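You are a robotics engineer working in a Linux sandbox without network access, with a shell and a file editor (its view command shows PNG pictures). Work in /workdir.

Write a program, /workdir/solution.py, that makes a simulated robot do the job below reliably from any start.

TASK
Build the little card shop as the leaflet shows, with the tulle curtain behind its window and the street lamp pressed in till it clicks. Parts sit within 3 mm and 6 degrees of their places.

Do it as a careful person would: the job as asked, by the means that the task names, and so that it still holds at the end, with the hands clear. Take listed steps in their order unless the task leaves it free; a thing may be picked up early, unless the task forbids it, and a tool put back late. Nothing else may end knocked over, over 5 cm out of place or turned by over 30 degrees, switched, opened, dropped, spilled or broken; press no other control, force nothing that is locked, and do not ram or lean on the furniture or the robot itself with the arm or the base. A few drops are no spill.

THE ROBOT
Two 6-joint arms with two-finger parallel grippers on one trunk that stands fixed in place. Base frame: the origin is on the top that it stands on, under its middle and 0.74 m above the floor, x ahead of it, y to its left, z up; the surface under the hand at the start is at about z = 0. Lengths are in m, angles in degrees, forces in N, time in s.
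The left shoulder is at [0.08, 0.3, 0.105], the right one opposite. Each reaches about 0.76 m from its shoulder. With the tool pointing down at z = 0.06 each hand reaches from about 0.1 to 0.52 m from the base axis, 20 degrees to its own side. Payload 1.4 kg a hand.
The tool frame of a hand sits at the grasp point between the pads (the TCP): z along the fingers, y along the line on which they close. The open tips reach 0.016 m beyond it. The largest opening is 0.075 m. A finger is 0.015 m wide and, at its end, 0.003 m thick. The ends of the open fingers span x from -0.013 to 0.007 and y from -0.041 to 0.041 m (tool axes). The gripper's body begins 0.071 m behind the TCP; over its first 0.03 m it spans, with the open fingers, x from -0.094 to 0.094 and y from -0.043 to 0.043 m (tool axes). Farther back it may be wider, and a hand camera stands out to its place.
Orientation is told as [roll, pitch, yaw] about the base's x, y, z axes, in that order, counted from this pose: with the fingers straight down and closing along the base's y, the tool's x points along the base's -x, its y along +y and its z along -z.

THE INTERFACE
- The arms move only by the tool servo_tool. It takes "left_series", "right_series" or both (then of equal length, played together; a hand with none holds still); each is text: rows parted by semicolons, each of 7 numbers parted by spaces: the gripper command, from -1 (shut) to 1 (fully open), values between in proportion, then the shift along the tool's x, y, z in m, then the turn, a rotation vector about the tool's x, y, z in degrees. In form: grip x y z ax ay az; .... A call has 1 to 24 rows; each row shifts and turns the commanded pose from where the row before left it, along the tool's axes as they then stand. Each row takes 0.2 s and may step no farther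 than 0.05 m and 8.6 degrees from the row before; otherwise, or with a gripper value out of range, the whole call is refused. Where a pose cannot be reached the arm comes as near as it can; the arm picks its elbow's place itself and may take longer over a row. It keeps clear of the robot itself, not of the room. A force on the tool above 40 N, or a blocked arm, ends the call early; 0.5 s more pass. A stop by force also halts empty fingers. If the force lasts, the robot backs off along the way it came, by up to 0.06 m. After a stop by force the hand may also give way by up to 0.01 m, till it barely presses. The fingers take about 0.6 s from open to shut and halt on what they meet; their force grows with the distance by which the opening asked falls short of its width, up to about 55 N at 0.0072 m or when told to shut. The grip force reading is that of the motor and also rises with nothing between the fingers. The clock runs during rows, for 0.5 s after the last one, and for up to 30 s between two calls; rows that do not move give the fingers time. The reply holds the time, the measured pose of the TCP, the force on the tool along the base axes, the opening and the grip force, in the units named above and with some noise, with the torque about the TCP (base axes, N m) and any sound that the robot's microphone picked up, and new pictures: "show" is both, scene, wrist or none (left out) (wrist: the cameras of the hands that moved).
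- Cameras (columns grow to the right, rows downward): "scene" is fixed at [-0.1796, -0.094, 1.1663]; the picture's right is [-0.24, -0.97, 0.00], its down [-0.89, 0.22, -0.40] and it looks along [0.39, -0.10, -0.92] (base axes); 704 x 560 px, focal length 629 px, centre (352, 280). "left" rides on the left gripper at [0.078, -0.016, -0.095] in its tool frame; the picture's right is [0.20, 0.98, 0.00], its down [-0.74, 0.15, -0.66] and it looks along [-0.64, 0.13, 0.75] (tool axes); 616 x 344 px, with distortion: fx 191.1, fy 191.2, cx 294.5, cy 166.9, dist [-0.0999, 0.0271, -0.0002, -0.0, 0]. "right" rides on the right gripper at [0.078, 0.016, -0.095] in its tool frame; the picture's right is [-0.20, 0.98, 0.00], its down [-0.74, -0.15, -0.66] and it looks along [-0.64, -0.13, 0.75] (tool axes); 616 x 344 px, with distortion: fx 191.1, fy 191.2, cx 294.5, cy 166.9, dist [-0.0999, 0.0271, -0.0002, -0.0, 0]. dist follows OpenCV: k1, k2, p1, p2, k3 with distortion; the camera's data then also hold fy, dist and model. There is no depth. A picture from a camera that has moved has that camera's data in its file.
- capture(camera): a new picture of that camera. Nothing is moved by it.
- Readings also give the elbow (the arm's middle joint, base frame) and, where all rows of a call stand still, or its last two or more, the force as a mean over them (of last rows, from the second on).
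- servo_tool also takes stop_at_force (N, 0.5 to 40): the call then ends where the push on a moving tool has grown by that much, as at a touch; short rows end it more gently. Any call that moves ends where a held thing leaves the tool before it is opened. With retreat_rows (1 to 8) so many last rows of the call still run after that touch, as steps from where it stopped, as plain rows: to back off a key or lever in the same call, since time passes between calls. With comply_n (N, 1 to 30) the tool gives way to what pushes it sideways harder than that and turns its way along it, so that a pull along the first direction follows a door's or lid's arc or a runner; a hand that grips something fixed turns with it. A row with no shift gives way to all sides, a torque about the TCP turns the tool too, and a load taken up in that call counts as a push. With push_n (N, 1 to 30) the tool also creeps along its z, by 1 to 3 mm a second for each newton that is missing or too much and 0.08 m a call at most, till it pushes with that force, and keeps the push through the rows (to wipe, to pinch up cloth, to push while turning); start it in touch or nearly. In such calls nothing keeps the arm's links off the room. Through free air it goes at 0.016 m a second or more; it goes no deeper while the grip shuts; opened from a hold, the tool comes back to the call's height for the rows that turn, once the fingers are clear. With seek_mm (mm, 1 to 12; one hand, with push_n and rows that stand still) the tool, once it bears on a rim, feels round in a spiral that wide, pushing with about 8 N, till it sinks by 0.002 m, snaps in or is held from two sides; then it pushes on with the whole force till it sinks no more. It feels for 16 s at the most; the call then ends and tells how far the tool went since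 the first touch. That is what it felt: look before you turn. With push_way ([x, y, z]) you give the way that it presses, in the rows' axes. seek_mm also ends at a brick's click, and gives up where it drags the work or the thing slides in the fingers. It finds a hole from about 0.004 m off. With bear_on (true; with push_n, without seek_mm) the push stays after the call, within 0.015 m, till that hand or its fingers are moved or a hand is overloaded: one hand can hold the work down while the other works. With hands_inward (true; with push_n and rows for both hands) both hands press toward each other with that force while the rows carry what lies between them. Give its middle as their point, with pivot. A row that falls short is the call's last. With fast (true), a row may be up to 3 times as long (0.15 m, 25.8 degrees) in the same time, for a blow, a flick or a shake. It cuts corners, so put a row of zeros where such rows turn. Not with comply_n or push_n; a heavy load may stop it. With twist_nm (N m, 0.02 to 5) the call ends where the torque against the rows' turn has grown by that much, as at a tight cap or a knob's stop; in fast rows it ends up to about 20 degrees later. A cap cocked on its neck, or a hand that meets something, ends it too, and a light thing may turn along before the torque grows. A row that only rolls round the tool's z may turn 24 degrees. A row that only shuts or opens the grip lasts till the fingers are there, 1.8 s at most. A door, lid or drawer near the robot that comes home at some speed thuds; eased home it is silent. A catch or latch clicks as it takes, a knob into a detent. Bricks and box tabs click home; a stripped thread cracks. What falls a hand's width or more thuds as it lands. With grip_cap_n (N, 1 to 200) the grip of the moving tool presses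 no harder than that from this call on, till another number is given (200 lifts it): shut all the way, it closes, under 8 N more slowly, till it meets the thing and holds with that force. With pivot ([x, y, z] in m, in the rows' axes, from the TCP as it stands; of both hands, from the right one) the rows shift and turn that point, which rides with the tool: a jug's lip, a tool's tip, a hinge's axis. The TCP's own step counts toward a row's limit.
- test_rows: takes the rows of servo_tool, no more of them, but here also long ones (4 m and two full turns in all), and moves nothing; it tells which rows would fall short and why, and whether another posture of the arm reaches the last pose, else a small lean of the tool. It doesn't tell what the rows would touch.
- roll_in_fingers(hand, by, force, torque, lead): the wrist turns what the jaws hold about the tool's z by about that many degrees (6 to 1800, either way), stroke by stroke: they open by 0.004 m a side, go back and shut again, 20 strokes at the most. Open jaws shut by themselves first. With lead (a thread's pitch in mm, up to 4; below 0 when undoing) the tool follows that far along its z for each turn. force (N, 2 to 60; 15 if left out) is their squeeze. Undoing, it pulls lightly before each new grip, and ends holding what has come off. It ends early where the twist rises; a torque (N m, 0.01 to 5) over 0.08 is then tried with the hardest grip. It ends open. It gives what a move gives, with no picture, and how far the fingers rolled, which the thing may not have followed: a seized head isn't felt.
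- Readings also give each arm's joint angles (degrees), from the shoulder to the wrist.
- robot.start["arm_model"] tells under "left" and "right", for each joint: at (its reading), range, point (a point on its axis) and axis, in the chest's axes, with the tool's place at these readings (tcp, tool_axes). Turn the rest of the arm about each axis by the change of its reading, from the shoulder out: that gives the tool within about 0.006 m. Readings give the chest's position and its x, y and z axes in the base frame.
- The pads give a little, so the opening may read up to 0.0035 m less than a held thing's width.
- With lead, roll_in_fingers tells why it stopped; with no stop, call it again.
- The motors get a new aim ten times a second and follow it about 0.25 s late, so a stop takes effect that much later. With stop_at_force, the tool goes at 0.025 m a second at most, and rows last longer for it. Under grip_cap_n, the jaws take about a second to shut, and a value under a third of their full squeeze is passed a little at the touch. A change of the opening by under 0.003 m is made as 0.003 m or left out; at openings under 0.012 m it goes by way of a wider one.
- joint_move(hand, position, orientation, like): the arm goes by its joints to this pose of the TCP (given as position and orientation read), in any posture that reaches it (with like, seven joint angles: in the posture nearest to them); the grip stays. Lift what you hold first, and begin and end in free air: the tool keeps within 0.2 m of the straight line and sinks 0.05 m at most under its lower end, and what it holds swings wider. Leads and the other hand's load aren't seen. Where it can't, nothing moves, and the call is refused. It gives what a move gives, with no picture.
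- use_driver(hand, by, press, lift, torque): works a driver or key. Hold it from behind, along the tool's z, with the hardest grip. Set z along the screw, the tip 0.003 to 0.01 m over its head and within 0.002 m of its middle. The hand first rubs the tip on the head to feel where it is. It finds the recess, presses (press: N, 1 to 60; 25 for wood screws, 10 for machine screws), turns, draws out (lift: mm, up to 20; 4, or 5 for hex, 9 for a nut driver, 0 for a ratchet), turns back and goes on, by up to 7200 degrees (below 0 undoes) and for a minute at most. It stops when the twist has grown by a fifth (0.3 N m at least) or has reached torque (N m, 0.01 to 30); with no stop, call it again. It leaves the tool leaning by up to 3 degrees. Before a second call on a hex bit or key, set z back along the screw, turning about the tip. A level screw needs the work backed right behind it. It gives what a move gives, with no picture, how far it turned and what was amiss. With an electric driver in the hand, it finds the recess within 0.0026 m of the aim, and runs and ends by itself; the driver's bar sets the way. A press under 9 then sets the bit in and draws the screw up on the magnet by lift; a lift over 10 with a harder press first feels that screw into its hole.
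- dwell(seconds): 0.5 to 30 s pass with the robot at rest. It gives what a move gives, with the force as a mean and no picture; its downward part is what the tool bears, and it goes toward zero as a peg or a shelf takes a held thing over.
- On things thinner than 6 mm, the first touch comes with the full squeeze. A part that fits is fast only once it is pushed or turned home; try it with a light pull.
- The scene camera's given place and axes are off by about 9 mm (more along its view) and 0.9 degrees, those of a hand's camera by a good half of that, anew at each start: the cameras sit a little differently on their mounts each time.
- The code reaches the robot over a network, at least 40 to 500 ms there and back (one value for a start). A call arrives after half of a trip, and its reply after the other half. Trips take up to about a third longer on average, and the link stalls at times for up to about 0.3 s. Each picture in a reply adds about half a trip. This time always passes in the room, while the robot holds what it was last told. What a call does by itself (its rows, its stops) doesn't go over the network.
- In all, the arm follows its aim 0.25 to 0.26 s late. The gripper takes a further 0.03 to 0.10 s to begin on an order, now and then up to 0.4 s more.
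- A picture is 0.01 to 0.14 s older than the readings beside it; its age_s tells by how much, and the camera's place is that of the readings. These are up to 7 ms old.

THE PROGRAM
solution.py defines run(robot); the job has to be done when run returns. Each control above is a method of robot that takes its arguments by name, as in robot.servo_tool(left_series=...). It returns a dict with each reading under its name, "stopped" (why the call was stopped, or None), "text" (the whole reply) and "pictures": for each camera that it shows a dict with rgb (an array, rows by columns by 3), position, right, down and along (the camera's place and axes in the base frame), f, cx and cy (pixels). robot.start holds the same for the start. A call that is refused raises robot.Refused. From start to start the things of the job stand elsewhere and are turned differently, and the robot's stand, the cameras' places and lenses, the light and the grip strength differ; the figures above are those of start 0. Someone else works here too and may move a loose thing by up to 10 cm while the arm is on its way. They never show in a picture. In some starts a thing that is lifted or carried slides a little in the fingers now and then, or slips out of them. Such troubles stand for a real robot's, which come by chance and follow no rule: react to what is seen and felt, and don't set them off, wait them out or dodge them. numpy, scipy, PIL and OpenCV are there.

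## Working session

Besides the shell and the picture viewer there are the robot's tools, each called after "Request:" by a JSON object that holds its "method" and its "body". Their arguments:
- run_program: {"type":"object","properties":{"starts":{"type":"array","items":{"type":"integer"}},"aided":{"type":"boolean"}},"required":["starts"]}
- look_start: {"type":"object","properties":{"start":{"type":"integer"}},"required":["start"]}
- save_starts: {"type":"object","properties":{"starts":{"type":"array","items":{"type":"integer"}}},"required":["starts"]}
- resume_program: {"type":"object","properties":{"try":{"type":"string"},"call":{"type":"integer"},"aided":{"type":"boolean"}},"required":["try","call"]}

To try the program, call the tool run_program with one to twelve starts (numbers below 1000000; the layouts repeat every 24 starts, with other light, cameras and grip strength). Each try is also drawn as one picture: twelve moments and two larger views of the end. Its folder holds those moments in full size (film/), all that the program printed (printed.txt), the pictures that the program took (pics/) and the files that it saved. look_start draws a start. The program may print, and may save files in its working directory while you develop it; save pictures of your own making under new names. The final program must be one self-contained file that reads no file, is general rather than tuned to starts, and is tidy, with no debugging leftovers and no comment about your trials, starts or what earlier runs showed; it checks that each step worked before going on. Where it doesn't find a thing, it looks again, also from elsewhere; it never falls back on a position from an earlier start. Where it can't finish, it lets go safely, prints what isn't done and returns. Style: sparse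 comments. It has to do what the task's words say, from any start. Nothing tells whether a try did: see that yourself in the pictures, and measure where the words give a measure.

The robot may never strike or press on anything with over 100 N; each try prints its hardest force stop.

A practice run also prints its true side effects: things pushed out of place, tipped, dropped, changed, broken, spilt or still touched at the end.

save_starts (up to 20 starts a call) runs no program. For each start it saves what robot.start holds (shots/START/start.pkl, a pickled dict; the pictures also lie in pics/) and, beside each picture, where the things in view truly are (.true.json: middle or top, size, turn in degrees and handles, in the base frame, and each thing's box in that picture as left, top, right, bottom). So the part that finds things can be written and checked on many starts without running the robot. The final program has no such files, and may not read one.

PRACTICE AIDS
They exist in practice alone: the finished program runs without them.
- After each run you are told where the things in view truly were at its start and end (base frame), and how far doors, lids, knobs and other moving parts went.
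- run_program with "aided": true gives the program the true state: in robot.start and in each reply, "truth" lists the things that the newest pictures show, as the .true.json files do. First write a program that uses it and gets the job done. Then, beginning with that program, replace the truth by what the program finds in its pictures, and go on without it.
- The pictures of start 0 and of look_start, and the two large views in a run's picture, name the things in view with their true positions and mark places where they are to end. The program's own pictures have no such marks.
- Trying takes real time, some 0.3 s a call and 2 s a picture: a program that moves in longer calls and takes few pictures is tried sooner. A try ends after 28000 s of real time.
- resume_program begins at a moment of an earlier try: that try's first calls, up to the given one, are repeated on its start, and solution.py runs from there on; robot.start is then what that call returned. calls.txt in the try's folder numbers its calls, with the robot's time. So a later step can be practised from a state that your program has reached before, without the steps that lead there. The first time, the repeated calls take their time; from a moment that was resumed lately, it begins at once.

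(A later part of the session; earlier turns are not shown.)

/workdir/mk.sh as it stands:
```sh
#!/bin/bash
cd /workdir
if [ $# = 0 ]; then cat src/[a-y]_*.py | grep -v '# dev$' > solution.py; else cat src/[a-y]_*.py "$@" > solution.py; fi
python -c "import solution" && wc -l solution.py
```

Request:
{"method": "resume_program", "body": {"try": "074_start163", "call": 694, "aided": true}}

```text
start 163: the program ran to its end; ended at 1368 s after 73 calls; force stops 0; side effects: none; picture: runs/079_start163/film.png
truly, at the start (base frame, m): shop plinth middle [0.258, -0.393, 0.051], turned -95.0 degrees; striped rear wall middle [0.437, -0.178, 0.048], turned -90.0 degrees; short side wall middle [0.269, -0.219, 0.048], turned -90.0 degrees; short side wall middle [0.324, -0.139, 0.048], turned -90.0 degrees; shop front wall middle [0.381, -0.179, 0.048], turned -90.0 degrees; tulle curtain middle [0.213, -0.22, 0.045], turned -90.0 degrees; arched gate middle [0.211, -0.13, 0.04], turned -90.0 degrees; little dress form middle [0.351, -0.535, 0.035], turned -87.0 degrees; little shop counter middle [0.08, -0.637, 0.017], turned 1.0 degrees; little rose pot middle [0.075, -0.446, 0.016], turned 72.0 degrees; little rose pot middle [0.22, -0.594, 0.016], turned 44.0 degrees; lattice roof middle [0.378, -0.708, 0.023], turned -112.0 degrees; roof sign middle [0.267, -0.134, 0.024], turned -90.0 degrees; brick chimney middle [0.398, -0.527, 0.017], turned -108.0 degrees; little street lamp middle [0.248, -0.757, 0.038], turned 56.0 degrees; blue house page middle [0.37, 0.245, 0.005], turned -92.0 degrees
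truly, at the end (base frame, m): shop plinth middle [0.258, -0.393, 0.051], turned -95.0 degrees; striped rear wall middle [0.319, -0.398, 0.058], turned 85.0 degrees; shop front wall middle [0.236, -0.391, 0.058], turned -95.0 degrees; tulle curtain middle [0.248, -0.418, 0.047], turned 84.0 degrees; little rose pot middle [0.196, -0.434, 0.024], turned 8.0 degrees; lattice roof middle [0.278, -0.395, 0.118], turned -96.0 degrees; roof sign middle [0.279, -0.38, 0.149], turned 84.0 degrees; brick chimney middle [0.275, -0.43, 0.148], turned -6.0 degrees; blue house page middle [0.37, 0.245, 0.005], turned -92.0 degrees; scrapbook leaflet middle [0.579, 0.38, 0.133], turned -90.0 degrees; back cover middle [0.23, 0.38, 0.035], turned -90.0 degrees; shop-front cover middle [0.218, 0.2, 0.006], turned -88.0 degrees; pink house page middle [0.37, 0.515, 0.005], turned -88.0 degrees; brass thumb nut middle [0.27, 0.08, 0.006], turned 90.0 degrees; card shop leaflet middle [0.593, -0.4, 0.133], turned -92.0 degrees; wooden spacer bead middle [0.218, 0.09, 0.005], turned 90.0 degrees
seen 14 unseen []
curtain 0.3/1/0 | left wall 0.2/0/0 | front wall 0.1/0/0 | left pot 0.3/0/0 | right pot 0.3/0/0 | lamp 0.2/0/0 | roof 0.3/1/0 | chimney 0.6/1/0 | sign 1.3/1/0 | gate 0.9/1/0 | dress form 0.3/0/0 | right wall 0.6/0/0 | counter 0.8/1/0 | rear wall 0.9/0/0
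```

Request:
{"method": "resume_program", "body": {"try": "075_start170", "call": 960, "aided": true}}

```text
start 170: the program ran to its end; ended at 1587 s after 71 calls; force stops 0; side effects: none; picture: runs/080_start170/film.png
truly, at the start (base frame, m): shop plinth middle [0.256, -0.348, 0.051], turned -97.0 degrees; striped rear wall middle [0.438, -0.128, 0.048], turned -90.0 degrees; short side wall middle [0.27, -0.168, 0.048], turned -90.0 degrees; short side wall middle [0.326, -0.088, 0.048], turned -90.0 degrees; shop front wall middle [0.382, -0.128, 0.048], turned -90.0 degrees; tulle curtain middle [0.214, -0.168, 0.045], turned -90.0 degrees; arched gate middle [0.212, -0.078, 0.04], turned -90.0 degrees; little shop counter middle [0.402, -0.458, 0.017], turned 118.0 degrees; little rose pot middle [0.44, -0.37, 0.016], turned 174.0 degrees; little rose pot middle [0.073, -0.577, 0.016], turned 152.0 degrees; lattice roof middle [0.381, -0.652, 0.023], turned -106.0 degrees; roof sign middle [0.268, -0.083, 0.024], turned -90.0 degrees; brick chimney middle [0.233, -0.552, 0.017], turned 106.0 degrees; little street lamp middle [0.277, -0.646, 0.038], turned 87.0 degrees; blue house page middle [0.37, 0.295, 0.005], turned -92.0 degrees; card shop leaflet middle [0.581, -0.356, 0.133], turned -87.0 degrees
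truly, at the end (base frame, m): shop plinth middle [0.256, -0.348, 0.051], turned -98.0 degrees; striped rear wall middle [0.317, -0.355, 0.058], turned 82.0 degrees; short side wall middle [0.285, -0.278, 0.058], turned 172.0 degrees; shop front wall middle [0.233, -0.344, 0.058], turned -98.0 degrees; arched gate middle [0.222, -0.305, 0.042], turned 84.0 degrees; little rose pot middle [0.192, -0.386, 0.024], turned 122.0 degrees; little rose pot middle [0.197, -0.346, 0.024], turned 9.0 degrees; lattice roof middle [0.276, -0.35, 0.118], turned -99.0 degrees; roof sign middle [0.278, -0.335, 0.149], turned 80.0 degrees; brick chimney middle [0.27, -0.384, 0.148], turned 81.0 degrees; little street lamp middle [0.207, -0.261, 0.046], turned -9.0 degrees; blue house page middle [0.37, 0.295, 0.005], turned -92.0 degrees; shop-front cover middle [0.218, 0.25, 0.006], turned -88.0 degrees; scrapbook leaflet middle [0.579, 0.43, 0.133], turned -90.0 degrees; brass thumb nut middle [0.27, 0.13, 0.006], turned 90.0 degrees; back cover middle [0.23, 0.43, 0.035], turned -90.0 degrees
seen 13 unseen ['counter']
right wall 0.2/0/0 | gate 0.7/2/0 | front wall 1.5/0/0 | left pot 0.7/0/0 | right pot 0.5/0/0 | lamp 0.9/0/0 | roof 0.8/1/0 | chimney 1.8/1/0 | sign 0.5/2/0 | dress form 0.7/0/0 | curtain 0.8/0/0 | left wall 1.7/0/0 | rear wall 1.7/0/0
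```

```bash
cd /workdir && ./mk.sh && md5sum solution.py /tmp/solution_run074.py
```

```text
2160 solution.py
a9723672c52ad343530238619861d373  solution.py
a9723672c52ad343530238619861d373  /tmp/solution_run074.py
```

Request:
{"method": "run_program", "body": {"starts": [173,174,175,176,177,178,179,190]}}

```text
start 173: the program ran to its end; ended at 1296 s after 845 calls; force stops 0; side effects: none; picture: runs/081_start173/film.png
truly, at the start (base frame, m): shop plinth middle [0.273, -0.293, 0.051], turned -85.0 degrees; striped rear wall middle [0.441, -0.077, 0.048], turned -92.0 degrees; short side wall middle [0.272, -0.111, 0.048], turned -92.0 degrees; short side wall middle [0.331, -0.033, 0.048], turned -92.0 degrees; shop front wall middle [0.385, -0.075, 0.048], turned -92.0 degrees; tulle curtain middle [0.216, -0.11, 0.045], turned -92.0 degrees; arched gate middle [0.218, -0.02, 0.04], turned -92.0 degrees; little dress form middle [0.436, -0.237, 0.035], turned 81.0 degrees; little shop counter middle [0.036, -0.523, 0.017], turned 68.0 degrees; little rose pot middle [0.155, -0.595, 0.016], turned 168.0 degrees; little rose pot middle [0.155, -0.358, 0.016], turned -4.0 degrees; lattice roof middle [0.374, -0.571, 0.023], turned -94.0 degrees; roof sign middle [0.273, -0.026, 0.024], turned -92.0 degrees; brick chimney middle [0.444, -0.319, 0.017], turned -46.0 degrees; little street lamp middle [0.271, -0.547, 0.038], turned 110.0 degrees; blue house page middle [0.37, 0.345, 0.005], turned -92.0 degrees
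truly, at the end (base frame, m): shop plinth middle [0.273, -0.294, 0.051], turned -85.0 degrees; striped rear wall middle [0.335, -0.288, 0.058], turned 95.0 degrees; short side wall middle [0.299, -0.363, 0.058], turned -175.0 degrees; short side wall middle [0.286, -0.22, 0.058], turned -175.0 degrees; shop front wall middle [0.251, -0.295, 0.058], turned -85.0 degrees; tulle curtain middle [0.267, -0.32, 0.047], turned 95.0 degrees; arched gate middle [0.23, -0.26, 0.042], turned 94.0 degrees; little rose pot middle [0.215, -0.305, 0.024], turned -158.0 degrees; little rose pot middle [0.219, -0.344, 0.024], turned -60.0 degrees; lattice roof middle [0.292, -0.291, 0.118], turned -84.0 degrees; roof sign middle [0.291, -0.275, 0.149], turned -83.0 degrees; brick chimney middle [0.296, -0.326, 0.148], turned 6.0 degrees; little street lamp middle [0.206, -0.219, 0.046], turned -156.0 degrees; blue house page middle [0.37, 0.345, 0.005], turned -92.0 degrees; brass thumb nut middle [0.27, 0.18, 0.006], turned 90.0 degrees; shop-front cover middle [0.218, 0.3, 0.006], turned -88.0 degrees
The gate does not stand right; it is taken again.
The curtain does not stand right; it is taken again.
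The shop is built.

start 174: the program ran to its end; ended at 1177 s after 672 calls; force stops 0; side effects: none; picture: runs/081_start174/film.png
truly, at the start (base frame, m): shop plinth middle [0.285, -0.32, 0.051], turned -90.0 degrees; striped rear wall middle [0.414, -0.07, 0.048], turned -86.0 degrees; short side wall middle [0.249, -0.122, 0.048], turned -86.0 degrees; short side wall middle [0.299, -0.038, 0.048], turned -86.0 degrees; shop front wall middle [0.358, -0.074, 0.048], turned -86.0 degrees; tulle curtain middle [0.193, -0.125, 0.045], turned -86.0 degrees; arched gate middle [0.185, -0.036, 0.04], turned -86.0 degrees; little dress form middle [0.417, -0.288, 0.035], turned 30.0 degrees; little shop counter middle [0.154, -0.274, 0.017], turned 148.0 degrees; little rose pot middle [0.344, -0.517, 0.016], turned 39.0 degrees; little rose pot middle [0.286, -0.51, 0.016], turned -66.0 degrees; lattice roof middle [0.382, -0.674, 0.023], turned 83.0 degrees; roof sign middle [0.242, -0.037, 0.024], turned -86.0 degrees; brick chimney middle [0.136, -0.518, 0.017], turned 112.0 degrees; little street lamp middle [0.246, -0.641, 0.038], turned 111.0 degrees; blue house page middle [0.37, 0.345, 0.005], turned -92.0 degrees
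truly, at the end (base frame, m): shop plinth middle [0.285, -0.32, 0.051], turned -90.0 degrees; striped rear wall middle [0.347, -0.32, 0.058], turned 90.0 degrees; shop front wall middle [0.263, -0.32, 0.058], turned -90.0 degrees; arched gate middle [0.246, -0.282, 0.042], turned 91.0 degrees; little rose pot middle [0.227, -0.326, 0.024], turned -142.0 degrees; little rose pot middle [0.227, -0.366, 0.024], turned -82.0 degrees; lattice roof middle [0.305, -0.321, 0.118], turned -91.0 degrees; roof sign middle [0.305, -0.305, 0.149], turned 88.0 degrees; brick chimney middle [0.304, -0.355, 0.148], turned 178.0 degrees; little street lamp middle [0.225, -0.24, 0.046], turned -160.0 degrees; blue house page middle [0.37, 0.345, 0.005], turned -92.0 degrees; brass thumb nut middle [0.27, 0.18, 0.006], turned 90.0 degrees; shop-front cover middle [0.218, 0.3, 0.006], turned -88.0 degrees; wooden spacer bead middle [0.218, 0.19, 0.005], turned 90.0 degrees; brass thumb nut middle [0.27, 0.124, 0.006], turned 90.0 degrees; scrapbook leaflet middle [0.579, 0.48, 0.133], turned -90.0 degrees
The shop is built.

start 175: the program ran to its end; ended at 1210 s after 787 calls; force stops 0; side effects: none; picture: runs/081_start175/film.png
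truly, at the start (base frame, m): shop plinth middle [0.277, -0.409, 0.051], turned -91.0 degrees; striped rear wall middle [0.441, -0.2, 0.048], turned -90.0 degrees; short side wall middle [0.273, -0.24, 0.048], turned -90.0 degrees; short side wall middle [0.329, -0.16, 0.048], turned -90.0 degrees; shop front wall middle [0.385, -0.2, 0.048], turned -90.0 degrees; tulle curtain middle [0.217, -0.24, 0.045], turned -90.0 degrees; arched gate middle [0.215, -0.15, 0.04], turned -90.0 degrees; little dress form middle [0.254, -0.595, 0.035], turned 125.0 degrees; little shop counter middle [0.142, -0.502, 0.017], turned -58.0 degrees; little rose pot middle [0.352, -0.561, 0.016], turned -112.0 degrees; little rose pot middle [0.399, -0.486, 0.016], turned -54.0 degrees; lattice roof middle [0.365, -0.708, 0.023], turned -90.0 degrees; roof sign middle [0.271, -0.155, 0.024], turned -90.0 degrees; brick chimney middle [0.058, -0.53, 0.017], turned 61.0 degrees; little street lamp middle [0.219, -0.68, 0.038], turned 113.0 degrees; blue house page middle [0.37, 0.245, 0.005], turned -92.0 degrees
truly, at the end (base frame, m): shop plinth middle [0.277, -0.409, 0.051], turned -91.0 degrees; short side wall middle [0.296, -0.482, 0.058], turned 179.0 degrees; short side wall middle [0.299, -0.337, 0.058], turned 179.0 degrees; shop front wall middle [0.256, -0.409, 0.058], turned -91.0 degrees; tulle curtain middle [0.269, -0.435, 0.047], turned 88.0 degrees; arched gate middle [0.239, -0.37, 0.042], turned 90.0 degrees; little dress form middle [0.291, -0.436, 0.043], turned 167.0 degrees; little rose pot middle [0.218, -0.454, 0.024], turned -128.0 degrees; little rose pot middle [0.219, -0.414, 0.024], turned -145.0 degrees; lattice roof middle [0.297, -0.409, 0.118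], turned -92.0 degrees; roof sign middle [0.298, -0.393, 0.149], turned -93.0 degrees; brick chimney middle [0.295, -0.444, 0.148], turned 178.0 degrees; little street lamp middle [0.218, -0.328, 0.046], turned 38.0 degrees; blue house page middle [0.37, 0.245, 0.005], turned -92.0 degrees; scrapbook leaflet middle [0.579, 0.38, 0.133], turned -90.0 degrees; back cover middle [0.23, 0.38, 0.035], turned -90.0 degrees
Trouble with the counter: the counter is not where it was.
The curtain does not stand right; it is taken again.
The curtain does not stand right; it is taken again.
The shop is built.

start 176: the program ran to its end; ended at 2040 s after 1058 calls; force stops 0; side effects: none; picture: runs/081_start176/film.png
truly, at the start (base frame, m): shop plinth middle [0.331, -0.431, 0.051], turned -6.0 degrees; striped rear wall middle [0.435, -0.175, 0.048], turned -90.0 degrees; short side wall middle [0.267, -0.215, 0.048], turned -90.0 degrees; short side wall middle [0.323, -0.135, 0.048], turned -90.0 degrees; shop front wall middle [0.379, -0.175, 0.048], turned -90.0 degrees; tulle curtain middle [0.211, -0.215, 0.045], turned -90.0 degrees; arched gate middle [0.21, -0.125, 0.04], turned -90.0 degrees; little dress form middle [0.099, -0.497, 0.035], turned -52.0 degrees; little shop counter middle [0.056, -0.584, 0.017], turned 4.0 degrees; little rose pot middle [0.355, -0.295, 0.016], turned -101.0 degrees; little rose pot middle [0.188, -0.522, 0.016], turned 76.0 degrees; lattice roof middle [0.381, -0.678, 0.023], turned -81.0 degrees; roof sign middle [0.266, -0.13, 0.024], turned -90.0 degrees; brick chimney middle [0.242, -0.647, 0.017], turned 78.0 degrees; little street lamp middle [0.158, -0.689, 0.038], turned 80.0 degrees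; blue house page middle [0.37, 0.245, 0.005], turned -92.0 degrees
truly, at the end (base frame, m): shop plinth middle [0.331, -0.43, 0.051], turned -6.0 degrees; shop front wall middle [0.328, -0.452, 0.058], turned -6.0 degrees; tulle curtain middle [0.356, -0.441, 0.047], turned 175.0 degrees; arched gate middle [0.289, -0.465, 0.042], turned 173.0 degrees; little dress form middle [0.358, -0.419, 0.043], turned -87.0 degrees; little shop counter middle [0.301, -0.393, 0.025], turned 175.0 degrees; little rose pot middle [0.371, -0.493, 0.024], turned 73.0 degrees; little rose pot middle [0.331, -0.488, 0.024], turned 56.0 degrees; lattice roof middle [0.334, -0.41, 0.118], turned -5.0 degrees; roof sign middle [0.318, -0.409, 0.149], turned 176.0 degrees; brick chimney middle [0.369, -0.413, 0.148], turned 175.0 degrees; little street lamp middle [0.246, -0.482, 0.046], turned -35.0 degrees; blue house page middle [0.37, 0.245, 0.005], turned -92.0 degrees; scrapbook leaflet middle [0.579, 0.38, 0.133], turned -90.0 degrees; back cover middle [0.23, 0.38, 0.035], turned -90.0 degrees; card shop leaflet middle [0.591, -0.456, 0.133], turned -90.0 degrees
Trouble with the counter: the counter is not where it was.
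The curtain does not stand right; it is taken again.
Trouble with the right wall: stopped in row 14 (right hand): the force on the tool changed by as much as was asked; the commanded pose now lies on the row's line, as far along as the tool got.
Trouble with the curtain: the plinth is not where it was.
The shop is built.

start 177: the program ran to its end; ended at 1536 s after 996 calls; force stops 0; side effects: none; picture: runs/081_start177/film.png
truly, at the start (base frame, m): shop plinth middle [0.214, -0.43, 0.051], turned 85.0 degrees; striped rear wall middle [0.422, -0.192, 0.048], turned -83.0 degrees; short side wall middle [0.26, -0.251, 0.048], turned -83.0 degrees; short side wall middle [0.306, -0.165, 0.048], turned -83.0 degrees; shop front wall middle [0.367, -0.199, 0.048], turned -83.0 degrees; tulle curtain middle [0.204, -0.258, 0.045], turned -83.0 degrees; arched gate middle [0.193, -0.168, 0.04], turned -83.0 degrees; little dress form middle [0.432, -0.353, 0.035], turned 96.0 degrees; little shop counter middle [0.253, -0.611, 0.017], turned 20.0 degrees; little rose pot middle [0.388, -0.504, 0.016], turned 126.0 degrees; little rose pot middle [0.193, -0.672, 0.016], turned -58.0 degrees; lattice roof middle [0.377, -0.656, 0.023], turned 96.0 degrees; roof sign middle [0.249, -0.167, 0.024], turned -83.0 degrees; brick chimney middle [0.106, -0.619, 0.017], turned 105.0 degrees; little street lamp middle [0.237, -0.72, 0.038], turned 117.0 degrees; blue house page middle [0.37, 0.245, 0.005], turned -92.0 degrees
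truly, at the end (base frame, m): shop plinth middle [0.212, -0.429, 0.051], turned 88.0 degrees; shop front wall middle [0.234, -0.43, 0.058], turned 88.0 degrees; tulle curtain middle [0.221, -0.403, 0.047], turned -92.0 degrees; arched gate middle [0.251, -0.468, 0.042], turned 89.0 degrees; little rose pot middle [0.272, -0.385, 0.024], turned 48.0 degrees; little rose pot middle [0.27, -0.425, 0.024], turned 120.0 degrees; lattice roof middle [0.192, -0.428, 0.118], turned 86.0 degrees; roof sign middle [0.191, -0.444, 0.149], turned 86.0 degrees; brick chimney middle [0.194, -0.393, 0.148], turned -93.0 degrees; little street lamp middle [0.269, -0.511, 0.046], turned 34.0 degrees; blue house page middle [0.37, 0.245, 0.005], turned -92.0 degrees; scrapbook leaflet middle [0.579, 0.38, 0.133], turned -90.0 degrees; back cover middle [0.23, 0.38, 0.035], turned -90.0 degrees; shop-front cover middle [0.218, 0.2, 0.006], turned -88.0 degrees; pink house page middle [0.37, 0.515, 0.005], turned -88.0 degrees; brass thumb nut middle [0.27, 0.08, 0.006], turned 90.0 degrees
The curtain does not stand right; it is taken again.
The gate does not stand right; it is taken again.
The curtain does not stand right; it is taken again.
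The curtain does not stand right; it is taken again.
Trouble with the roof: stopped in row 4 (right hand): the held thing left the tool; the commanded pose is now the measured one.
The shop is built.

start 178: the program ran to its end; ended at 1036 s after 702 calls; force stops 0; side effects: none; picture: runs/081_start178/film.png
truly, at the start (base frame, m): shop plinth middle [0.335, -0.303, 0.051], turned -83.0 degrees; striped rear wall middle [0.404, -0.082, 0.048], turned -90.0 degrees; short side wall middle [0.236, -0.123, 0.048], turned -90.0 degrees; short side wall middle [0.292, -0.043, 0.048], turned -90.0 degrees; shop front wall middle [0.348, -0.083, 0.048], turned -90.0 degrees; tulle curtain middle [0.18, -0.123, 0.045], turned -90.0 degrees; arched gate middle [0.178, -0.033, 0.04], turned -90.0 degrees; little dress form middle [0.134, -0.412, 0.035], turned -51.0 degrees; little shop counter middle [0.229, -0.509, 0.017], turned 165.0 degrees; little rose pot middle [0.108, -0.644, 0.016], turned 75.0 degrees; little rose pot middle [0.172, -0.462, 0.016], turned -80.0 degrees; lattice roof middle [0.384, -0.57, 0.023], turned -81.0 degrees; roof sign middle [0.234, -0.038, 0.024], turned -90.0 degrees; brick chimney middle [0.205, -0.397, 0.017], turned -136.0 degrees; little street lamp middle [0.277, -0.634, 0.038], turned 67.0 degrees; blue house page middle [0.37, 0.345, 0.005], turned -92.0 degrees
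truly, at the end (base frame, m): shop plinth middle [0.335, -0.302, 0.051], turned -84.0 degrees; striped rear wall middle [0.397, -0.296, 0.058], turned -84.0 degrees; shop front wall middle [0.313, -0.304, 0.058], turned -84.0 degrees; tulle curtain middle [0.33, -0.329, 0.047], turned 95.0 degrees; arched gate middle [0.292, -0.268, 0.042], turned 97.0 degrees; little rose pot middle [0.283, -0.354, 0.024], turned 113.0 degrees; little rose pot middle [0.278, -0.314, 0.024], turned 121.0 degrees; lattice roof middle [0.355, -0.301, 0.118], turned -85.0 degrees; roof sign middle [0.354, -0.284, 0.149], turned -85.0 degrees; brick chimney middle [0.358, -0.336, 0.148], turned -175.0 degrees; little street lamp middle [0.267, -0.229, 0.046], turned -22.0 degrees; blue house page middle [0.37, 0.345, 0.005], turned -92.0 degrees; brass thumb nut middle [0.27, 0.18, 0.006], turned 90.0 degrees; shop-front cover middle [0.218, 0.3, 0.006], turned -88.0 degrees; wooden spacer bead middle [0.218, 0.19, 0.005], turned 90.0 degrees; brass thumb nut middle [0.27, 0.124, 0.006], turned 90.0 degrees
The shop is built.

start 179: the program ran to its end; ended at 1863 s after 1189 calls; force stops 2, the hardest at 40 N; side effects: none; picture: runs/081_start179/film.png
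truly, at the start (base frame, m): shop plinth middle [0.132, -0.477, 0.051], turned -176.0 degrees; striped rear wall middle [0.425, -0.223, 0.048], turned -100.0 degrees; short side wall middle [0.253, -0.233, 0.048], turned -100.0 degrees; short side wall middle [0.322, -0.164, 0.048], turned -100.0 degrees; shop front wall middle [0.37, -0.213, 0.048], turned -100.0 degrees; tulle curtain middle [0.198, -0.223, 0.045], turned -100.0 degrees; arched gate middle [0.212, -0.134, 0.04], turned -100.0 degrees; little dress form middle [0.324, -0.545, 0.035], turned 112.0 degrees; little shop counter middle [0.377, -0.6, 0.017], turned 103.0 degrees; little rose pot middle [0.399, -0.4, 0.016], turned -37.0 degrees; little rose pot middle [0.069, -0.646, 0.016], turned 105.0 degrees; lattice roof middle [0.388, -0.728, 0.023], turned -176.0 degrees; roof sign middle [0.267, -0.149, 0.024], turned -100.0 degrees; brick chimney middle [0.313, -0.429, 0.017], turned -14.0 degrees; little street lamp middle [0.206, -0.692, 0.038], turned 98.0 degrees; blue house page middle [0.37, 0.245, 0.005], turned -92.0 degrees
truly, at the end (base frame, m): shop plinth middle [0.127, -0.502, 0.051], turned 175.0 degrees; short side wall middle [0.054, -0.516, 0.058], turned 85.0 degrees; shop front wall middle [0.128, -0.48, 0.058], turned 175.0 degrees; arched gate middle [0.168, -0.466, 0.042], turned -6.0 degrees; little rose pot middle [0.085, -0.44, 0.024], turned -87.0 degrees; little rose pot middle [0.125, -0.443, 0.024], turned 15.0 degrees; lattice roof middle [0.126, -0.522, 0.118], turned 174.0 degrees; roof sign middle [0.142, -0.523, 0.149], turned 174.0 degrees; brick chimney middle [0.091, -0.518, 0.148], turned -96.0 degrees; little street lamp middle [0.211, -0.448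, 0.046], turned 95.0 degrees; blue house page middle [0.37, 0.245, 0.005], turned -92.0 degrees; scrapbook leaflet middle [0.579, 0.38, 0.133], turned -90.0 degrees; back cover middle [0.23, 0.38, 0.035], turned -90.0 degrees; shop-front cover middle [0.218, 0.2, 0.006], turned -88.0 degrees; pink house page middle [0.37, 0.515, 0.005], turned -88.0 degrees; brass thumb nut middle [0.27, 0.08, 0.006], turned 90.0 degrees
Trouble with the counter: the counter is not where it was.
The curtain does not stand right; it is taken again.
The curtain does not stand right; it is taken again.
The curtain does not stand right; it is taken again.
The curtain does not stand right; it is taken again.
The gate does not stand right; it is taken again.
The gate does not stand right; it is taken again.
Trouble with the gate: stopped in row 1 (right hand): the force on the tool passed its limit at 40 N (the readings are from after the stop); the commanded pose is now the measured one.
The curtain does not stand right; it is taken again.
The shop is built.

start 190: the program ran to its end; ended at 1554 s after 1062 calls; force stops 1, the hardest at 40 N; side effects: none; picture: runs/081_start190/film.png
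truly, at the start (base frame, m): shop plinth middle [0.349, -0.503, 0.051], turned -67.0 degrees; striped rear wall middle [0.443, -0.27, 0.048], turned -91.0 degrees; short side wall middle [0.274, -0.308, 0.048], turned -91.0 degrees; short side wall middle [0.331, -0.229, 0.048], turned -91.0 degrees; shop front wall middle [0.387, -0.269, 0.048], turned -91.0 degrees; tulle curtain middle [0.218, -0.307, 0.045], turned -91.0 degrees; arched gate middle [0.218, -0.217, 0.04], turned -91.0 degrees; little dress form middle [0.173, -0.736, 0.035], turned 47.0 degrees; little shop counter middle [0.014, -0.796, 0.017], turned 36.0 degrees; little rose pot middle [0.107, -0.539, 0.016], turned 146.0 degrees; little rose pot middle [0.316, -0.863, 0.016], turned -178.0 degrees; lattice roof middle [0.361, -0.741, 0.023], turned -92.0 degrees; roof sign middle [0.274, -0.223, 0.024], turned -91.0 degrees; brick chimney middle [0.244, -0.685, 0.017], turned 101.0 degrees; little street lamp middle [0.146, -0.829, 0.038], turned 77.0 degrees; slotted panel stand middle [0.329, -0.269, 0.009], turned -91.0 degrees
truly, at the end (base frame, m): shop plinth middle [0.349, -0.502, 0.051], turned -67.0 degrees; short side wall middle [0.34, -0.428, 0.058], turned -157.0 degrees; shop front wall middle [0.329, -0.51, 0.058], turned -67.0 degrees; tulle curtain middle [0.352, -0.529, 0.047], turned 113.0 degrees; arched gate middle [0.298, -0.481, 0.042], turned 112.0 degrees; little dress form middle [0.372, -0.52, 0.043], turned -64.0 degrees; little rose pot middle [0.297, -0.53, 0.024], turned 65.0 degrees; little rose pot middle [0.313, -0.567, 0.024], turned -92.0 degrees; lattice roof middle [0.367, -0.493, 0.118], turned -66.0 degrees; roof sign middle [0.36, -0.478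, 0.149], turned 115.0 degrees; brick chimney middle [0.381, -0.525, 0.148], turned 114.0 degrees; little street lamp middle [0.263, -0.451, 0.046], turned 15.0 degrees; pink house page middle [0.37, 0.415, 0.005], turned -88.0 degrees; scrapbook leaflet middle [0.579, 0.28, 0.133], turned -90.0 degrees; blue house page middle [0.37, 0.145, 0.005], turned -92.0 degrees; back cover middle [0.23, 0.28, 0.035], turned -90.0 degrees
The curtain does not stand right; it is taken again.
Trouble with the right pot: the right pot is not where it was.
Trouble with the lamp: the fingers did not close on it.
Trouble with the lamp: it did not click.
Trouble with the lamp: it did not click.
The shop is built.
```

```bash
cd /workdir && python dev/chk.py <<'E'
truly, at the end (base frame, m): shop plinth middle [0.273, -0.294, 0.051], turned -85.0 degrees; striped rear wall middle [0.335, -0.288, 0.058], turned 95.0 degrees; short side wall middle [0.299, -0.363, 0.058], turned -175.0 degrees; short side wall middle [0.286, -0.22, 0.058], turned -175.0 degrees; shop front wall middle [0.251, -0.295, 0.058], turned -85.0 degrees; tulle curtain middle [0.267, -0.32, 0.047], turned 95.0 degrees; arched gate middle [0.23, -0.26, 0.042], turned 94.0 degrees; little rose pot middle [0.215, -0.305, 0.024], turned -158.0 degrees; little rose pot middle [0.219, -0.344, 0.024], turned -60.0 degrees; lattice roof middle [0.292, -0.291, 0.118], turned -84.0 degrees; roof sign middle [0.291, -0.275, 0.149], turned -83.0 degrees; brick chimney middle [0.296, -0.326, 0.148], turned 6.0 degrees; little street lamp middle [0.206, -0.219, 0.046], turned -156.0 degrees
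truly, at the end (base frame, m): shop plinth middle [0.285, -0.32, 0.051], turned -90.0 degrees; striped rear wall middle [0.347, -0.32, 0.058], turned 90.0 degrees; shop front wall middle [0.263, -0.32, 0.058], turned -90.0 degrees; arched gate middle [0.246, -0.282, 0.042], turned 91.0 degrees; little rose pot middle [0.227, -0.326, 0.024], turned -142.0 degrees; little rose pot middle [0.227, -0.366, 0.024], turned -82.0 degrees; lattice roof middle [0.305, -0.321, 0.118], turned -91.0 degrees; roof sign middle [0.305, -0.305, 0.149], turned 88.0 degrees; brick chimney middle [0.304, -0.355, 0.148], turned 178.0 degrees; little street lamp middle [0.225, -0.24, 0.046], turned -160.0 degrees
truly, at the end (base frame, m): shop plinth middle [0.277, -0.409, 0.051], turned -91.0 degrees; short side wall middle [0.296, -0.482, 0.058], turned 179.0 degrees; short side wall middle [0.299, -0.337, 0.058], turned 179.0 degrees; shop front wall middle [0.256, -0.409, 0.058], turned -91.0 degrees; tulle curtain middle [0.269, -0.435, 0.047], turned 88.0 degrees; arched gate middle [0.239, -0.37, 0.042], turned 90.0 degrees; little dress form middle [0.291, -0.436, 0.043], turned 167.0 degrees; little rose pot middle [0.218, -0.454, 0.024], turned -128.0 degrees; little rose pot middle [0.219, -0.414, 0.024], turned -145.0 degrees; lattice roof middle [0.297, -0.409, 0.118], turned -92.0 degrees; roof sign middle [0.298, -0.393, 0.149], turned -93.0 degrees; brick chimney middle [0.295, -0.444, 0.148], turned 178.0 degrees; little street lamp middle [0.218, -0.328, 0.046], turned 38.0 degrees
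truly, at the end (base frame, m): shop plinth middle [0.331, -0.43, 0.051], turned -6.0 degrees; shop front wall middle [0.328, -0.452, 0.058], turned -6.0 degrees; tulle curtain middle [0.356, -0.441, 0.047], turned 175.0 degrees; arched gate middle [0.289, -0.465, 0.042], turned 173.0 degrees; little dress form middle [0.358, -0.419, 0.043], turned -87.0 degrees; little shop counter middle [0.301, -0.393, 0.025], turned 175.0 degrees; little rose pot middle [0.371, -0.493, 0.024], turned 73.0 degrees; little rose pot middle [0.331, -0.488, 0.024], turned 56.0 degrees; lattice roof middle [0.334, -0.41, 0.118], turned -5.0 degrees; roof sign middle [0.318, -0.409, 0.149], turned 176.0 degrees; brick chimney middle [0.369, -0.413, 0.148], turned 175.0 degrees; little street lamp middle [0.246, -0.482, 0.046], turned -35.0 degrees
truly, at the end (base frame, m): shop plinth middle [0.212, -0.429, 0.051], turned 88.0 degrees; shop front wall middle [0.234, -0.43, 0.058], turned 88.0 degrees; tulle curtain middle [0.221, -0.403, 0.047], turned -92.0 degrees; arched gate middle [0.251, -0.468, 0.042], turned 89.0 degrees; little rose pot middle [0.272, -0.385, 0.024], turned 48.0 degrees; little rose pot middle [0.27, -0.425, 0.024], turned 120.0 degrees; lattice roof middle [0.192, -0.428, 0.118], turned 86.0 degrees; roof sign middle [0.191, -0.444, 0.149], turned 86.0 degrees; brick chimney middle [0.194, -0.393, 0.148], turned -93.0 degrees; little street lamp middle [0.269, -0.511, 0.046], turned 34.0 degrees
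truly, at the end (base frame, m): shop plinth middle [0.335, -0.302, 0.051], turned -84.0 degrees; striped rear wall middle [0.397, -0.296, 0.058], turned -84.0 degrees; shop front wall middle [0.313, -0.304, 0.058], turned -84.0 degrees; tulle curtain middle [0.33, -0.329, 0.047], turned 95.0 degrees; arched gate middle [0.292, -0.268, 0.042], turned 97.0 degrees; little rose pot middle [0.283, -0.354, 0.024], turned 113.0 degrees; little rose pot middle [0.278, -0.314, 0.024], turned 121.0 degrees; lattice roof middle [0.355, -0.301, 0.118], turned -85.0 degrees; roof sign middle [0.354, -0.284, 0.149], turned -85.0 degrees; brick chimney middle [0.358, -0.336, 0.148], turned -175.0 degrees; little street lamp middle [0.267, -0.229, 0.046], turned -22.0 degrees
truly, at the end (base frame, m): shop plinth middle [0.127, -0.502, 0.051], turned 175.0 degrees; short side wall middle [0.054, -0.516, 0.058], turned 85.0 degrees; shop front wall middle [0.128, -0.48, 0.058], turned 175.0 degrees; arched gate middle [0.168, -0.466, 0.042], turned -6.0 degrees; little rose pot middle [0.085, -0.44, 0.024], turned -87.0 degrees; little rose pot middle [0.125, -0.443, 0.024], turned 15.0 degrees; lattice roof middle [0.126, -0.522, 0.118], turned 174.0 degrees; roof sign middle [0.142, -0.523, 0.149], turned 174.0 degrees; brick chimney middle [0.091, -0.518, 0.148], turned -96.0 degrees; little street lamp middle [0.211, -0.448, 0.046], turned 95.0 degrees
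truly, at the end (base frame, m): shop plinth middle [0.349, -0.502, 0.051], turned -67.0 degrees; short side wall middle [0.34, -0.428, 0.058], turned -157.0 degrees; shop front wall middle [0.329, -0.51, 0.058], turned -67.0 degrees; tulle curtain middle [0.352, -0.529, 0.047], turned 113.0 degrees; arched gate middle [0.298, -0.481, 0.042], turned 112.0 degrees; little dress form middle [0.372, -0.52, 0.043], turned -64.0 degrees; little rose pot middle [0.297, -0.53, 0.024], turned 65.0 degrees; little rose pot middle [0.313, -0.567, 0.024], turned -92.0 degrees; lattice roof middle [0.367, -0.493, 0.118], turned -66.0 degrees; roof sign middle [0.36, -0.478, 0.149], turned 115.0 degrees; brick chimney middle [0.381, -0.525, 0.148], turned 114.0 degrees; little street lamp middle [0.263, -0.451, 0.046], turned 15.0 degrees
E
for k in "curtain does not\|gate does not" "curtain does not" "gate does not" "left the tool" "did not click" "not where it was" "did not close"; do echo "$k: $(grep -l "$k" runs/074_*/printed.txt runs/075_*/printed.txt runs/081_*/printed.txt | wc -l)"; done; ./mk.sh dev/hook.py dev/x18.py
```

```text
truly, at listed 12 max mm 1.6 (roof) max deg 2 max dz 0 missing ['dress form', 'shop counter']
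truly, at listed 9 max mm 1.0 (chimney) max deg 2 max dz 0 missing ['side wall', 'tulle curtain', 'dress form', 'shop counter']
truly, at listed 12 max mm 1.4 (chimney) max deg 2 max dz 0 missing ['rear wall', 'shop counter']
truly, at listed 11 max mm 1.3 (chimney) max deg 2 max dz 0 missing ['rear wall', 'side wall']
truly, at listed 9 max mm 1.4 (gate) max deg 2 max dz 0 missing ['rear wall', 'side wall', 'dress form', 'shop counter']
truly, at listed 10 max mm 1.4 (chimney) max deg 1 max dz 0 missing ['side wall', 'dress form', 'shop counter']
truly, at listed 9 max mm 1.5 (lamp) max deg 1 max dz 0 missing ['rear wall', 'side wall', 'tulle curtain', 'dress form', 'shop counter']
truly, at listed 11 max mm 1.9 (sign) max deg 2 max dz 0 missing ['rear wall', 'side wall', 'shop counter']
curtain does not\|gate does not: 16
curtain does not: 15
gate does not: 5
left the tool: 1
did not click: 2
not where it was: 9
did not close: 1
2295 solution.py
```

Request:
{"method": "resume_program", "body": {"try": "081_start179", "call": 1189, "aided": true}}

```text
start 179: the program ran to its end; ended at 1903 s after 20 calls; force stops 2, the hardest at 40 N; side effects: none; picture: runs/082_start179/film.png
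truly, at the start (base frame, m): shop plinth middle [0.132, -0.477, 0.051], turned -176.0 degrees; striped rear wall middle [0.425, -0.223, 0.048], turned -100.0 degrees; short side wall middle [0.253, -0.233, 0.048], turned -100.0 degrees; short side wall middle [0.322, -0.164, 0.048], turned -100.0 degrees; shop front wall middle [0.37, -0.213, 0.048], turned -100.0 degrees; tulle curtain middle [0.198, -0.223, 0.045], turned -100.0 degrees; arched gate middle [0.212, -0.134, 0.04], turned -100.0 degrees; little dress form middle [0.324, -0.545, 0.035], turned 112.0 degrees; little shop counter middle [0.377, -0.6, 0.017], turned 103.0 degrees; little rose pot middle [0.399, -0.4, 0.016], turned -37.0 degrees; little rose pot middle [0.069, -0.646, 0.016], turned 105.0 degrees; lattice roof middle [0.388, -0.728, 0.023], turned -176.0 degrees; roof sign middle [0.267, -0.149, 0.024], turned -100.0 degrees; brick chimney middle [0.313, -0.429, 0.017], turned -14.0 degrees; little street lamp middle [0.206, -0.692, 0.038], turned 98.0 degrees; blue house page middle [0.37, 0.245, 0.005], turned -92.0 degrees
truly, at the end (base frame, m): shop plinth middle [0.127, -0.502, 0.051], turned 175.0 degrees; short side wall middle [0.054, -0.516, 0.058], turned 85.0 degrees; short side wall middle [0.197, -0.527, 0.058], turned 85.0 degrees; shop front wall middle [0.128, -0.48, 0.058], turned 175.0 degrees; tulle curtain middle [0.102, -0.492, 0.047], turned -4.0 degrees; arched gate middle [0.168, -0.466, 0.042], turned -6.0 degrees; little rose pot middle [0.085, -0.44, 0.024], turned -87.0 degrees; little rose pot middle [0.125, -0.443, 0.024], turned 15.0 degrees; lattice roof middle [0.126, -0.522, 0.118], turned 174.0 degrees; roof sign middle [0.142, -0.523, 0.149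], turned 174.0 degrees; brick chimney middle [0.091, -0.518, 0.148], turned -96.0 degrees; little street lamp middle [0.211, -0.448, 0.046], turned 95.0 degrees; blue house page middle [0.37, 0.245, 0.005], turned -92.0 degrees; scrapbook leaflet middle [0.579, 0.38, 0.133], turned -90.0 degrees; back cover middle [0.23, 0.38, 0.035], turned -90.0 degrees; shop-front cover middle [0.218, 0.2, 0.006], turned -88.0 degrees
   !! call 2 None ['stops so far: 2, the hardest at 40 N']
   !! call 3 None ['stops so far: 2, the hardest at 40 N']
   !! call 4 None ['stops so far: 2, the hardest at 40 N']
   !! call 5 None ['stops so far: 2, the hardest at 40 N']
   !! call 7 None ['stops so far: 2, the hardest at 40 N']
   !! call 9 None ['stops so far: 2, the hardest at 40 N']
   !! call 11 None ['stops so far: 2, the hardest at 40 N']
   !! call 13 None ['stops so far: 2, the hardest at 40 N']
   !! call 14 None ['stops so far: 2, the hardest at 40 N']
   !! call 15 None ['stops so far: 2, the hardest at 40 N']
   !! call 17 None ['stops so far: 2, the hardest at 40 N']
   !! call 18 None ['stops so far: 2, the hardest at 40 N']
seen 14 unseen []
counter 0.8/0/0 | dress form 1.1/0/0 | curtain 0.3/1/0 | rear wall 0.5/0/0 | right wall 0.6/0/0 | gate 0.5/1/0 | front wall 0.9/0/0 | left pot 1.3/0/0 | right pot 1.2/0/0 | lamp 1.5/0/0 | roof 0.7/1/0 | chimney 1.2/1/0 | sign 1.0/1/0 | left wall 1.2/0/0
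```

Request:
{"method": "resume_program", "body": {"try": "081_start174", "call": 672, "aided": true}}

```text
start 174: the program ran to its end; ended at 1179 s after 3 calls; force stops 0; side effects: none; picture: runs/083_start174/film.png
truly, at the start (base frame, m): shop plinth middle [0.285, -0.32, 0.051], turned -90.0 degrees; striped rear wall middle [0.414, -0.07, 0.048], turned -86.0 degrees; short side wall middle [0.249, -0.122, 0.048], turned -86.0 degrees; short side wall middle [0.299, -0.038, 0.048], turned -86.0 degrees; shop front wall middle [0.358, -0.074, 0.048], turned -86.0 degrees; tulle curtain middle [0.193, -0.125, 0.045], turned -86.0 degrees; arched gate middle [0.185, -0.036, 0.04], turned -86.0 degrees; little dress form middle [0.417, -0.288, 0.035], turned 30.0 degrees; little shop counter middle [0.154, -0.274, 0.017], turned 148.0 degrees; little rose pot middle [0.344, -0.517, 0.016], turned 39.0 degrees; little rose pot middle [0.286, -0.51, 0.016], turned -66.0 degrees; lattice roof middle [0.382, -0.674, 0.023], turned 83.0 degrees; roof sign middle [0.242, -0.037, 0.024], turned -86.0 degrees; brick chimney middle [0.136, -0.518, 0.017], turned 112.0 degrees; little street lamp middle [0.246, -0.641, 0.038], turned 111.0 degrees; blue house page middle [0.37, 0.345, 0.005], turned -92.0 degrees
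truly, at the end (base frame, m): shop plinth middle [0.285, -0.32, 0.051], turned -90.0 degrees; striped rear wall middle [0.347, -0.32, 0.058], turned 90.0 degrees; shop front wall middle [0.263, -0.32, 0.058], turned -90.0 degrees; arched gate middle [0.246, -0.282, 0.042], turned 91.0 degrees; little rose pot middle [0.227, -0.326, 0.024], turned -142.0 degrees; little rose pot middle [0.227, -0.366, 0.024], turned -82.0 degrees; lattice roof middle [0.305, -0.321, 0.118], turned -91.0 degrees; roof sign middle [0.305, -0.305, 0.149], turned 88.0 degrees; brick chimney middle [0.304, -0.355, 0.148], turned 178.0 degrees; little street lamp middle [0.225, -0.24, 0.046], turned -160.0 degrees; blue house page middle [0.37, 0.345, 0.005], turned -92.0 degrees; brass thumb nut middle [0.27, 0.18, 0.006], turned 90.0 degrees; shop-front cover middle [0.218, 0.3, 0.006], turned -88.0 degrees; wooden spacer bead middle [0.218, 0.19, 0.005], turned 90.0 degrees; brass thumb nut middle [0.27, 0.124, 0.006], turned 90.0 degrees; scrapbook leaflet middle [0.579, 0.48, 0.133], turned -90.0 degrees
seen 14 unseen []
counter 0.0/0/0 | dress form 1.0/0/0 | curtain 0.0/1/0 | rear wall 0.0/0/0 | left wall 0.0/0/0 | right wall 0.0/0/0 | gate 0.0/1/0 | front wall 0.0/0/0 | left pot 0.0/0/0 | right pot 0.0/0/0 | lamp 0.0/0/0 | roof 1.0/1/0 | chimney 1.1/2/0 | sign 1.1/2/0
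```

```bash
cd /workdir && ./mk.sh && md5sum solution.py /tmp/solution_run074.py
```

```text
2160 solution.py
a9723672c52ad343530238619861d373  solution.py
a9723672c52ad343530238619861d373  /tmp/solution_run074.py
```

View /workdir/runs/081_start179/film.png

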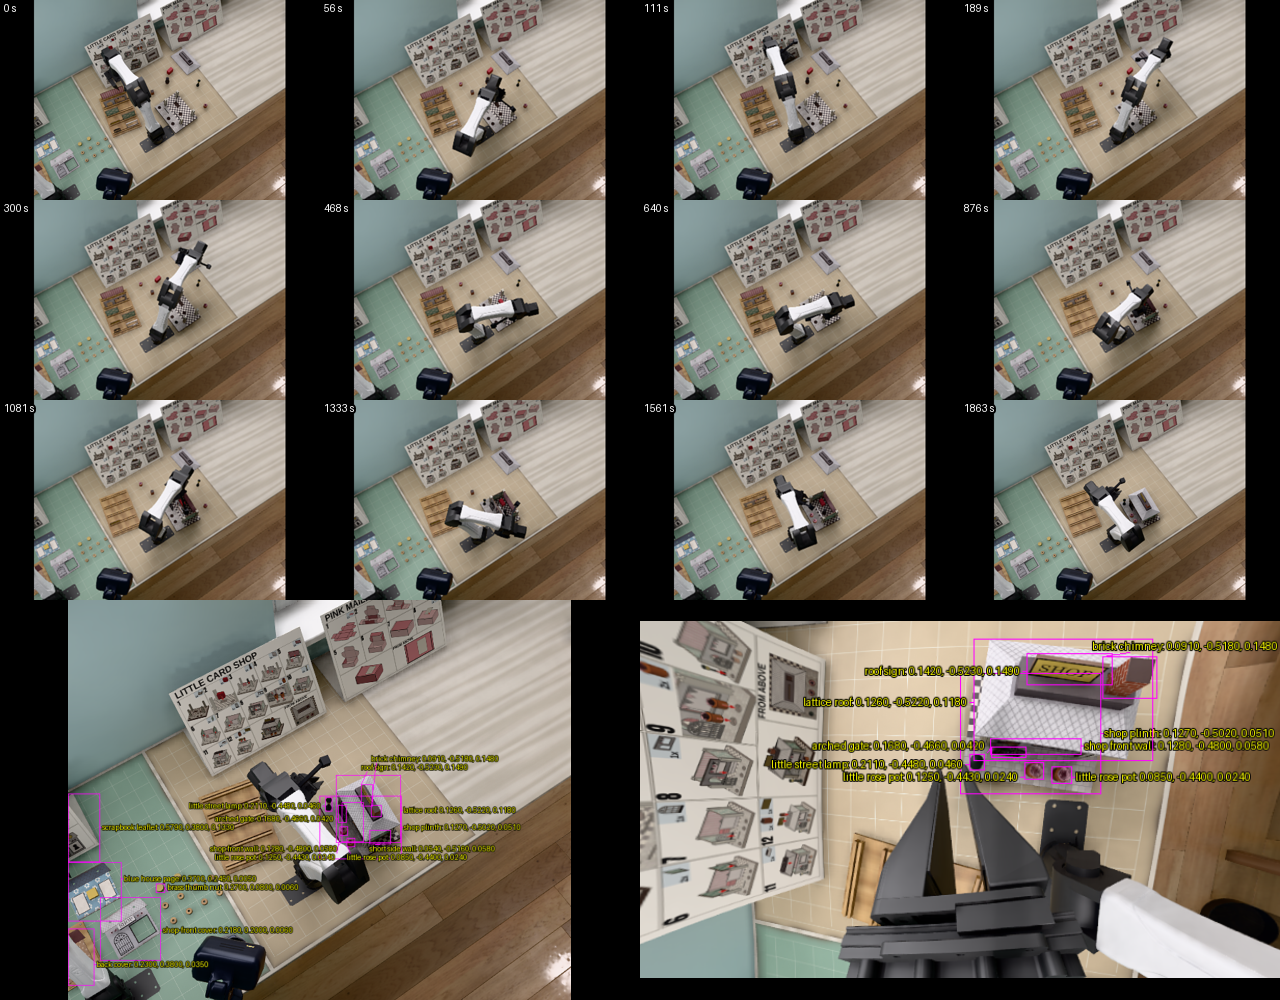

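```bash
cd /workdir && md5sum solution.py /tmp/solution_run074.py && wc -l solution.py && python3 -m py_compile solution.py && echo compiled && grep -nE "open\(|truth|pickle|np\.load|imread|imwrite|\.save\(|start ?[0-9]+|TODO|debug" solution.py | head -20; ls runs | tail -30
```

```text
a9723672c52ad343530238619861d373  solution.py
a9723672c52ad343530238619861d373  /tmp/solution_run074.py
2160 solution.py
compiled
074_start157
074_start158
074_start159
074_start160
074_start161
074_start162
074_start163
075_start164
075_start165
075_start167
075_start168
075_start169
075_start170
075_start171
075_start172
076_start170
077_start162
078_start163
079_start163
080_start170
081_start173
081_start174
081_start175
081_start176
081_start177
081_start178
081_start179
081_start190
082_start179
083_start174
```

```bash
cd /workdir && ls -t | head -40; echo; ls -t /tmp/*.py | head -20; echo; ls runs/081_start179 runs/082_start179 runs/083_start174; echo; cat runs/083_start174/printed.txt | head -60; echo; tail -5 runs/081_start179/calls.txt; cat mk.sh
```

```text
__pycache__
solution.py
runs
dev
src
v
shots
pics
start0
mk.sh
t9.py
t8.py
t7.py
t6.py
t5.py
t4.py
t3.py
t2.py
t1.py
kin0.py

/tmp/solution_run074.py
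/tmp/solution_run071.py
/tmp/solution_run069.py
/tmp/e2.py
/tmp/a2.py
/tmp/e1.py
/tmp/a1.py
/tmp/solution_run053.py
/tmp/e.py
/tmp/ed1.py
/tmp/p1.py
/tmp/k4.py
/tmp/e11.py
/tmp/k3.py
/tmp/e10.py
/tmp/k1.py
/tmp/e9.py
/tmp/e8.py
/tmp/j5.py
/tmp/e7.py

runs/081_start179:
calls.txt
film
film.png
pics
printed.txt
solution.py

runs/082_start179:
calls.txt
film
film.png
pics
printed.txt
solution.py

runs/083_start174:
calls.txt
film
film.png
pics
printed.txt
solution.py

seen 14 unseen []
counter 0.0/0/0 | dress form 1.0/0/0 | curtain 0.0/1/0 | rear wall 0.0/0/0 | left wall 0.0/0/0 | right wall 0.0/0/0 | gate 0.0/1/0 | front wall 0.0/0/0 | left pot 0.0/0/0 | right pot 0.0/0/0 | lamp 0.0/0/0 | roof 1.0/1/0 | chimney 1.1/2/0 | sign 1.1/2/0

1185 1846.6 s capture
1186 1852.2 s servo_tool
1187 1857.6 s servo_tool
1188 1862.7 s servo_tool
1189 1862.8 s capture
#!/bin/bash
cd /workdir
if [ $# = 0 ]; then cat src/[a-y]_*.py | grep -v '# dev$' > solution.py; else cat src/[a-y]_*.py "$@" > solution.py; fi
python -c "import solution" && wc -l solution.py
```

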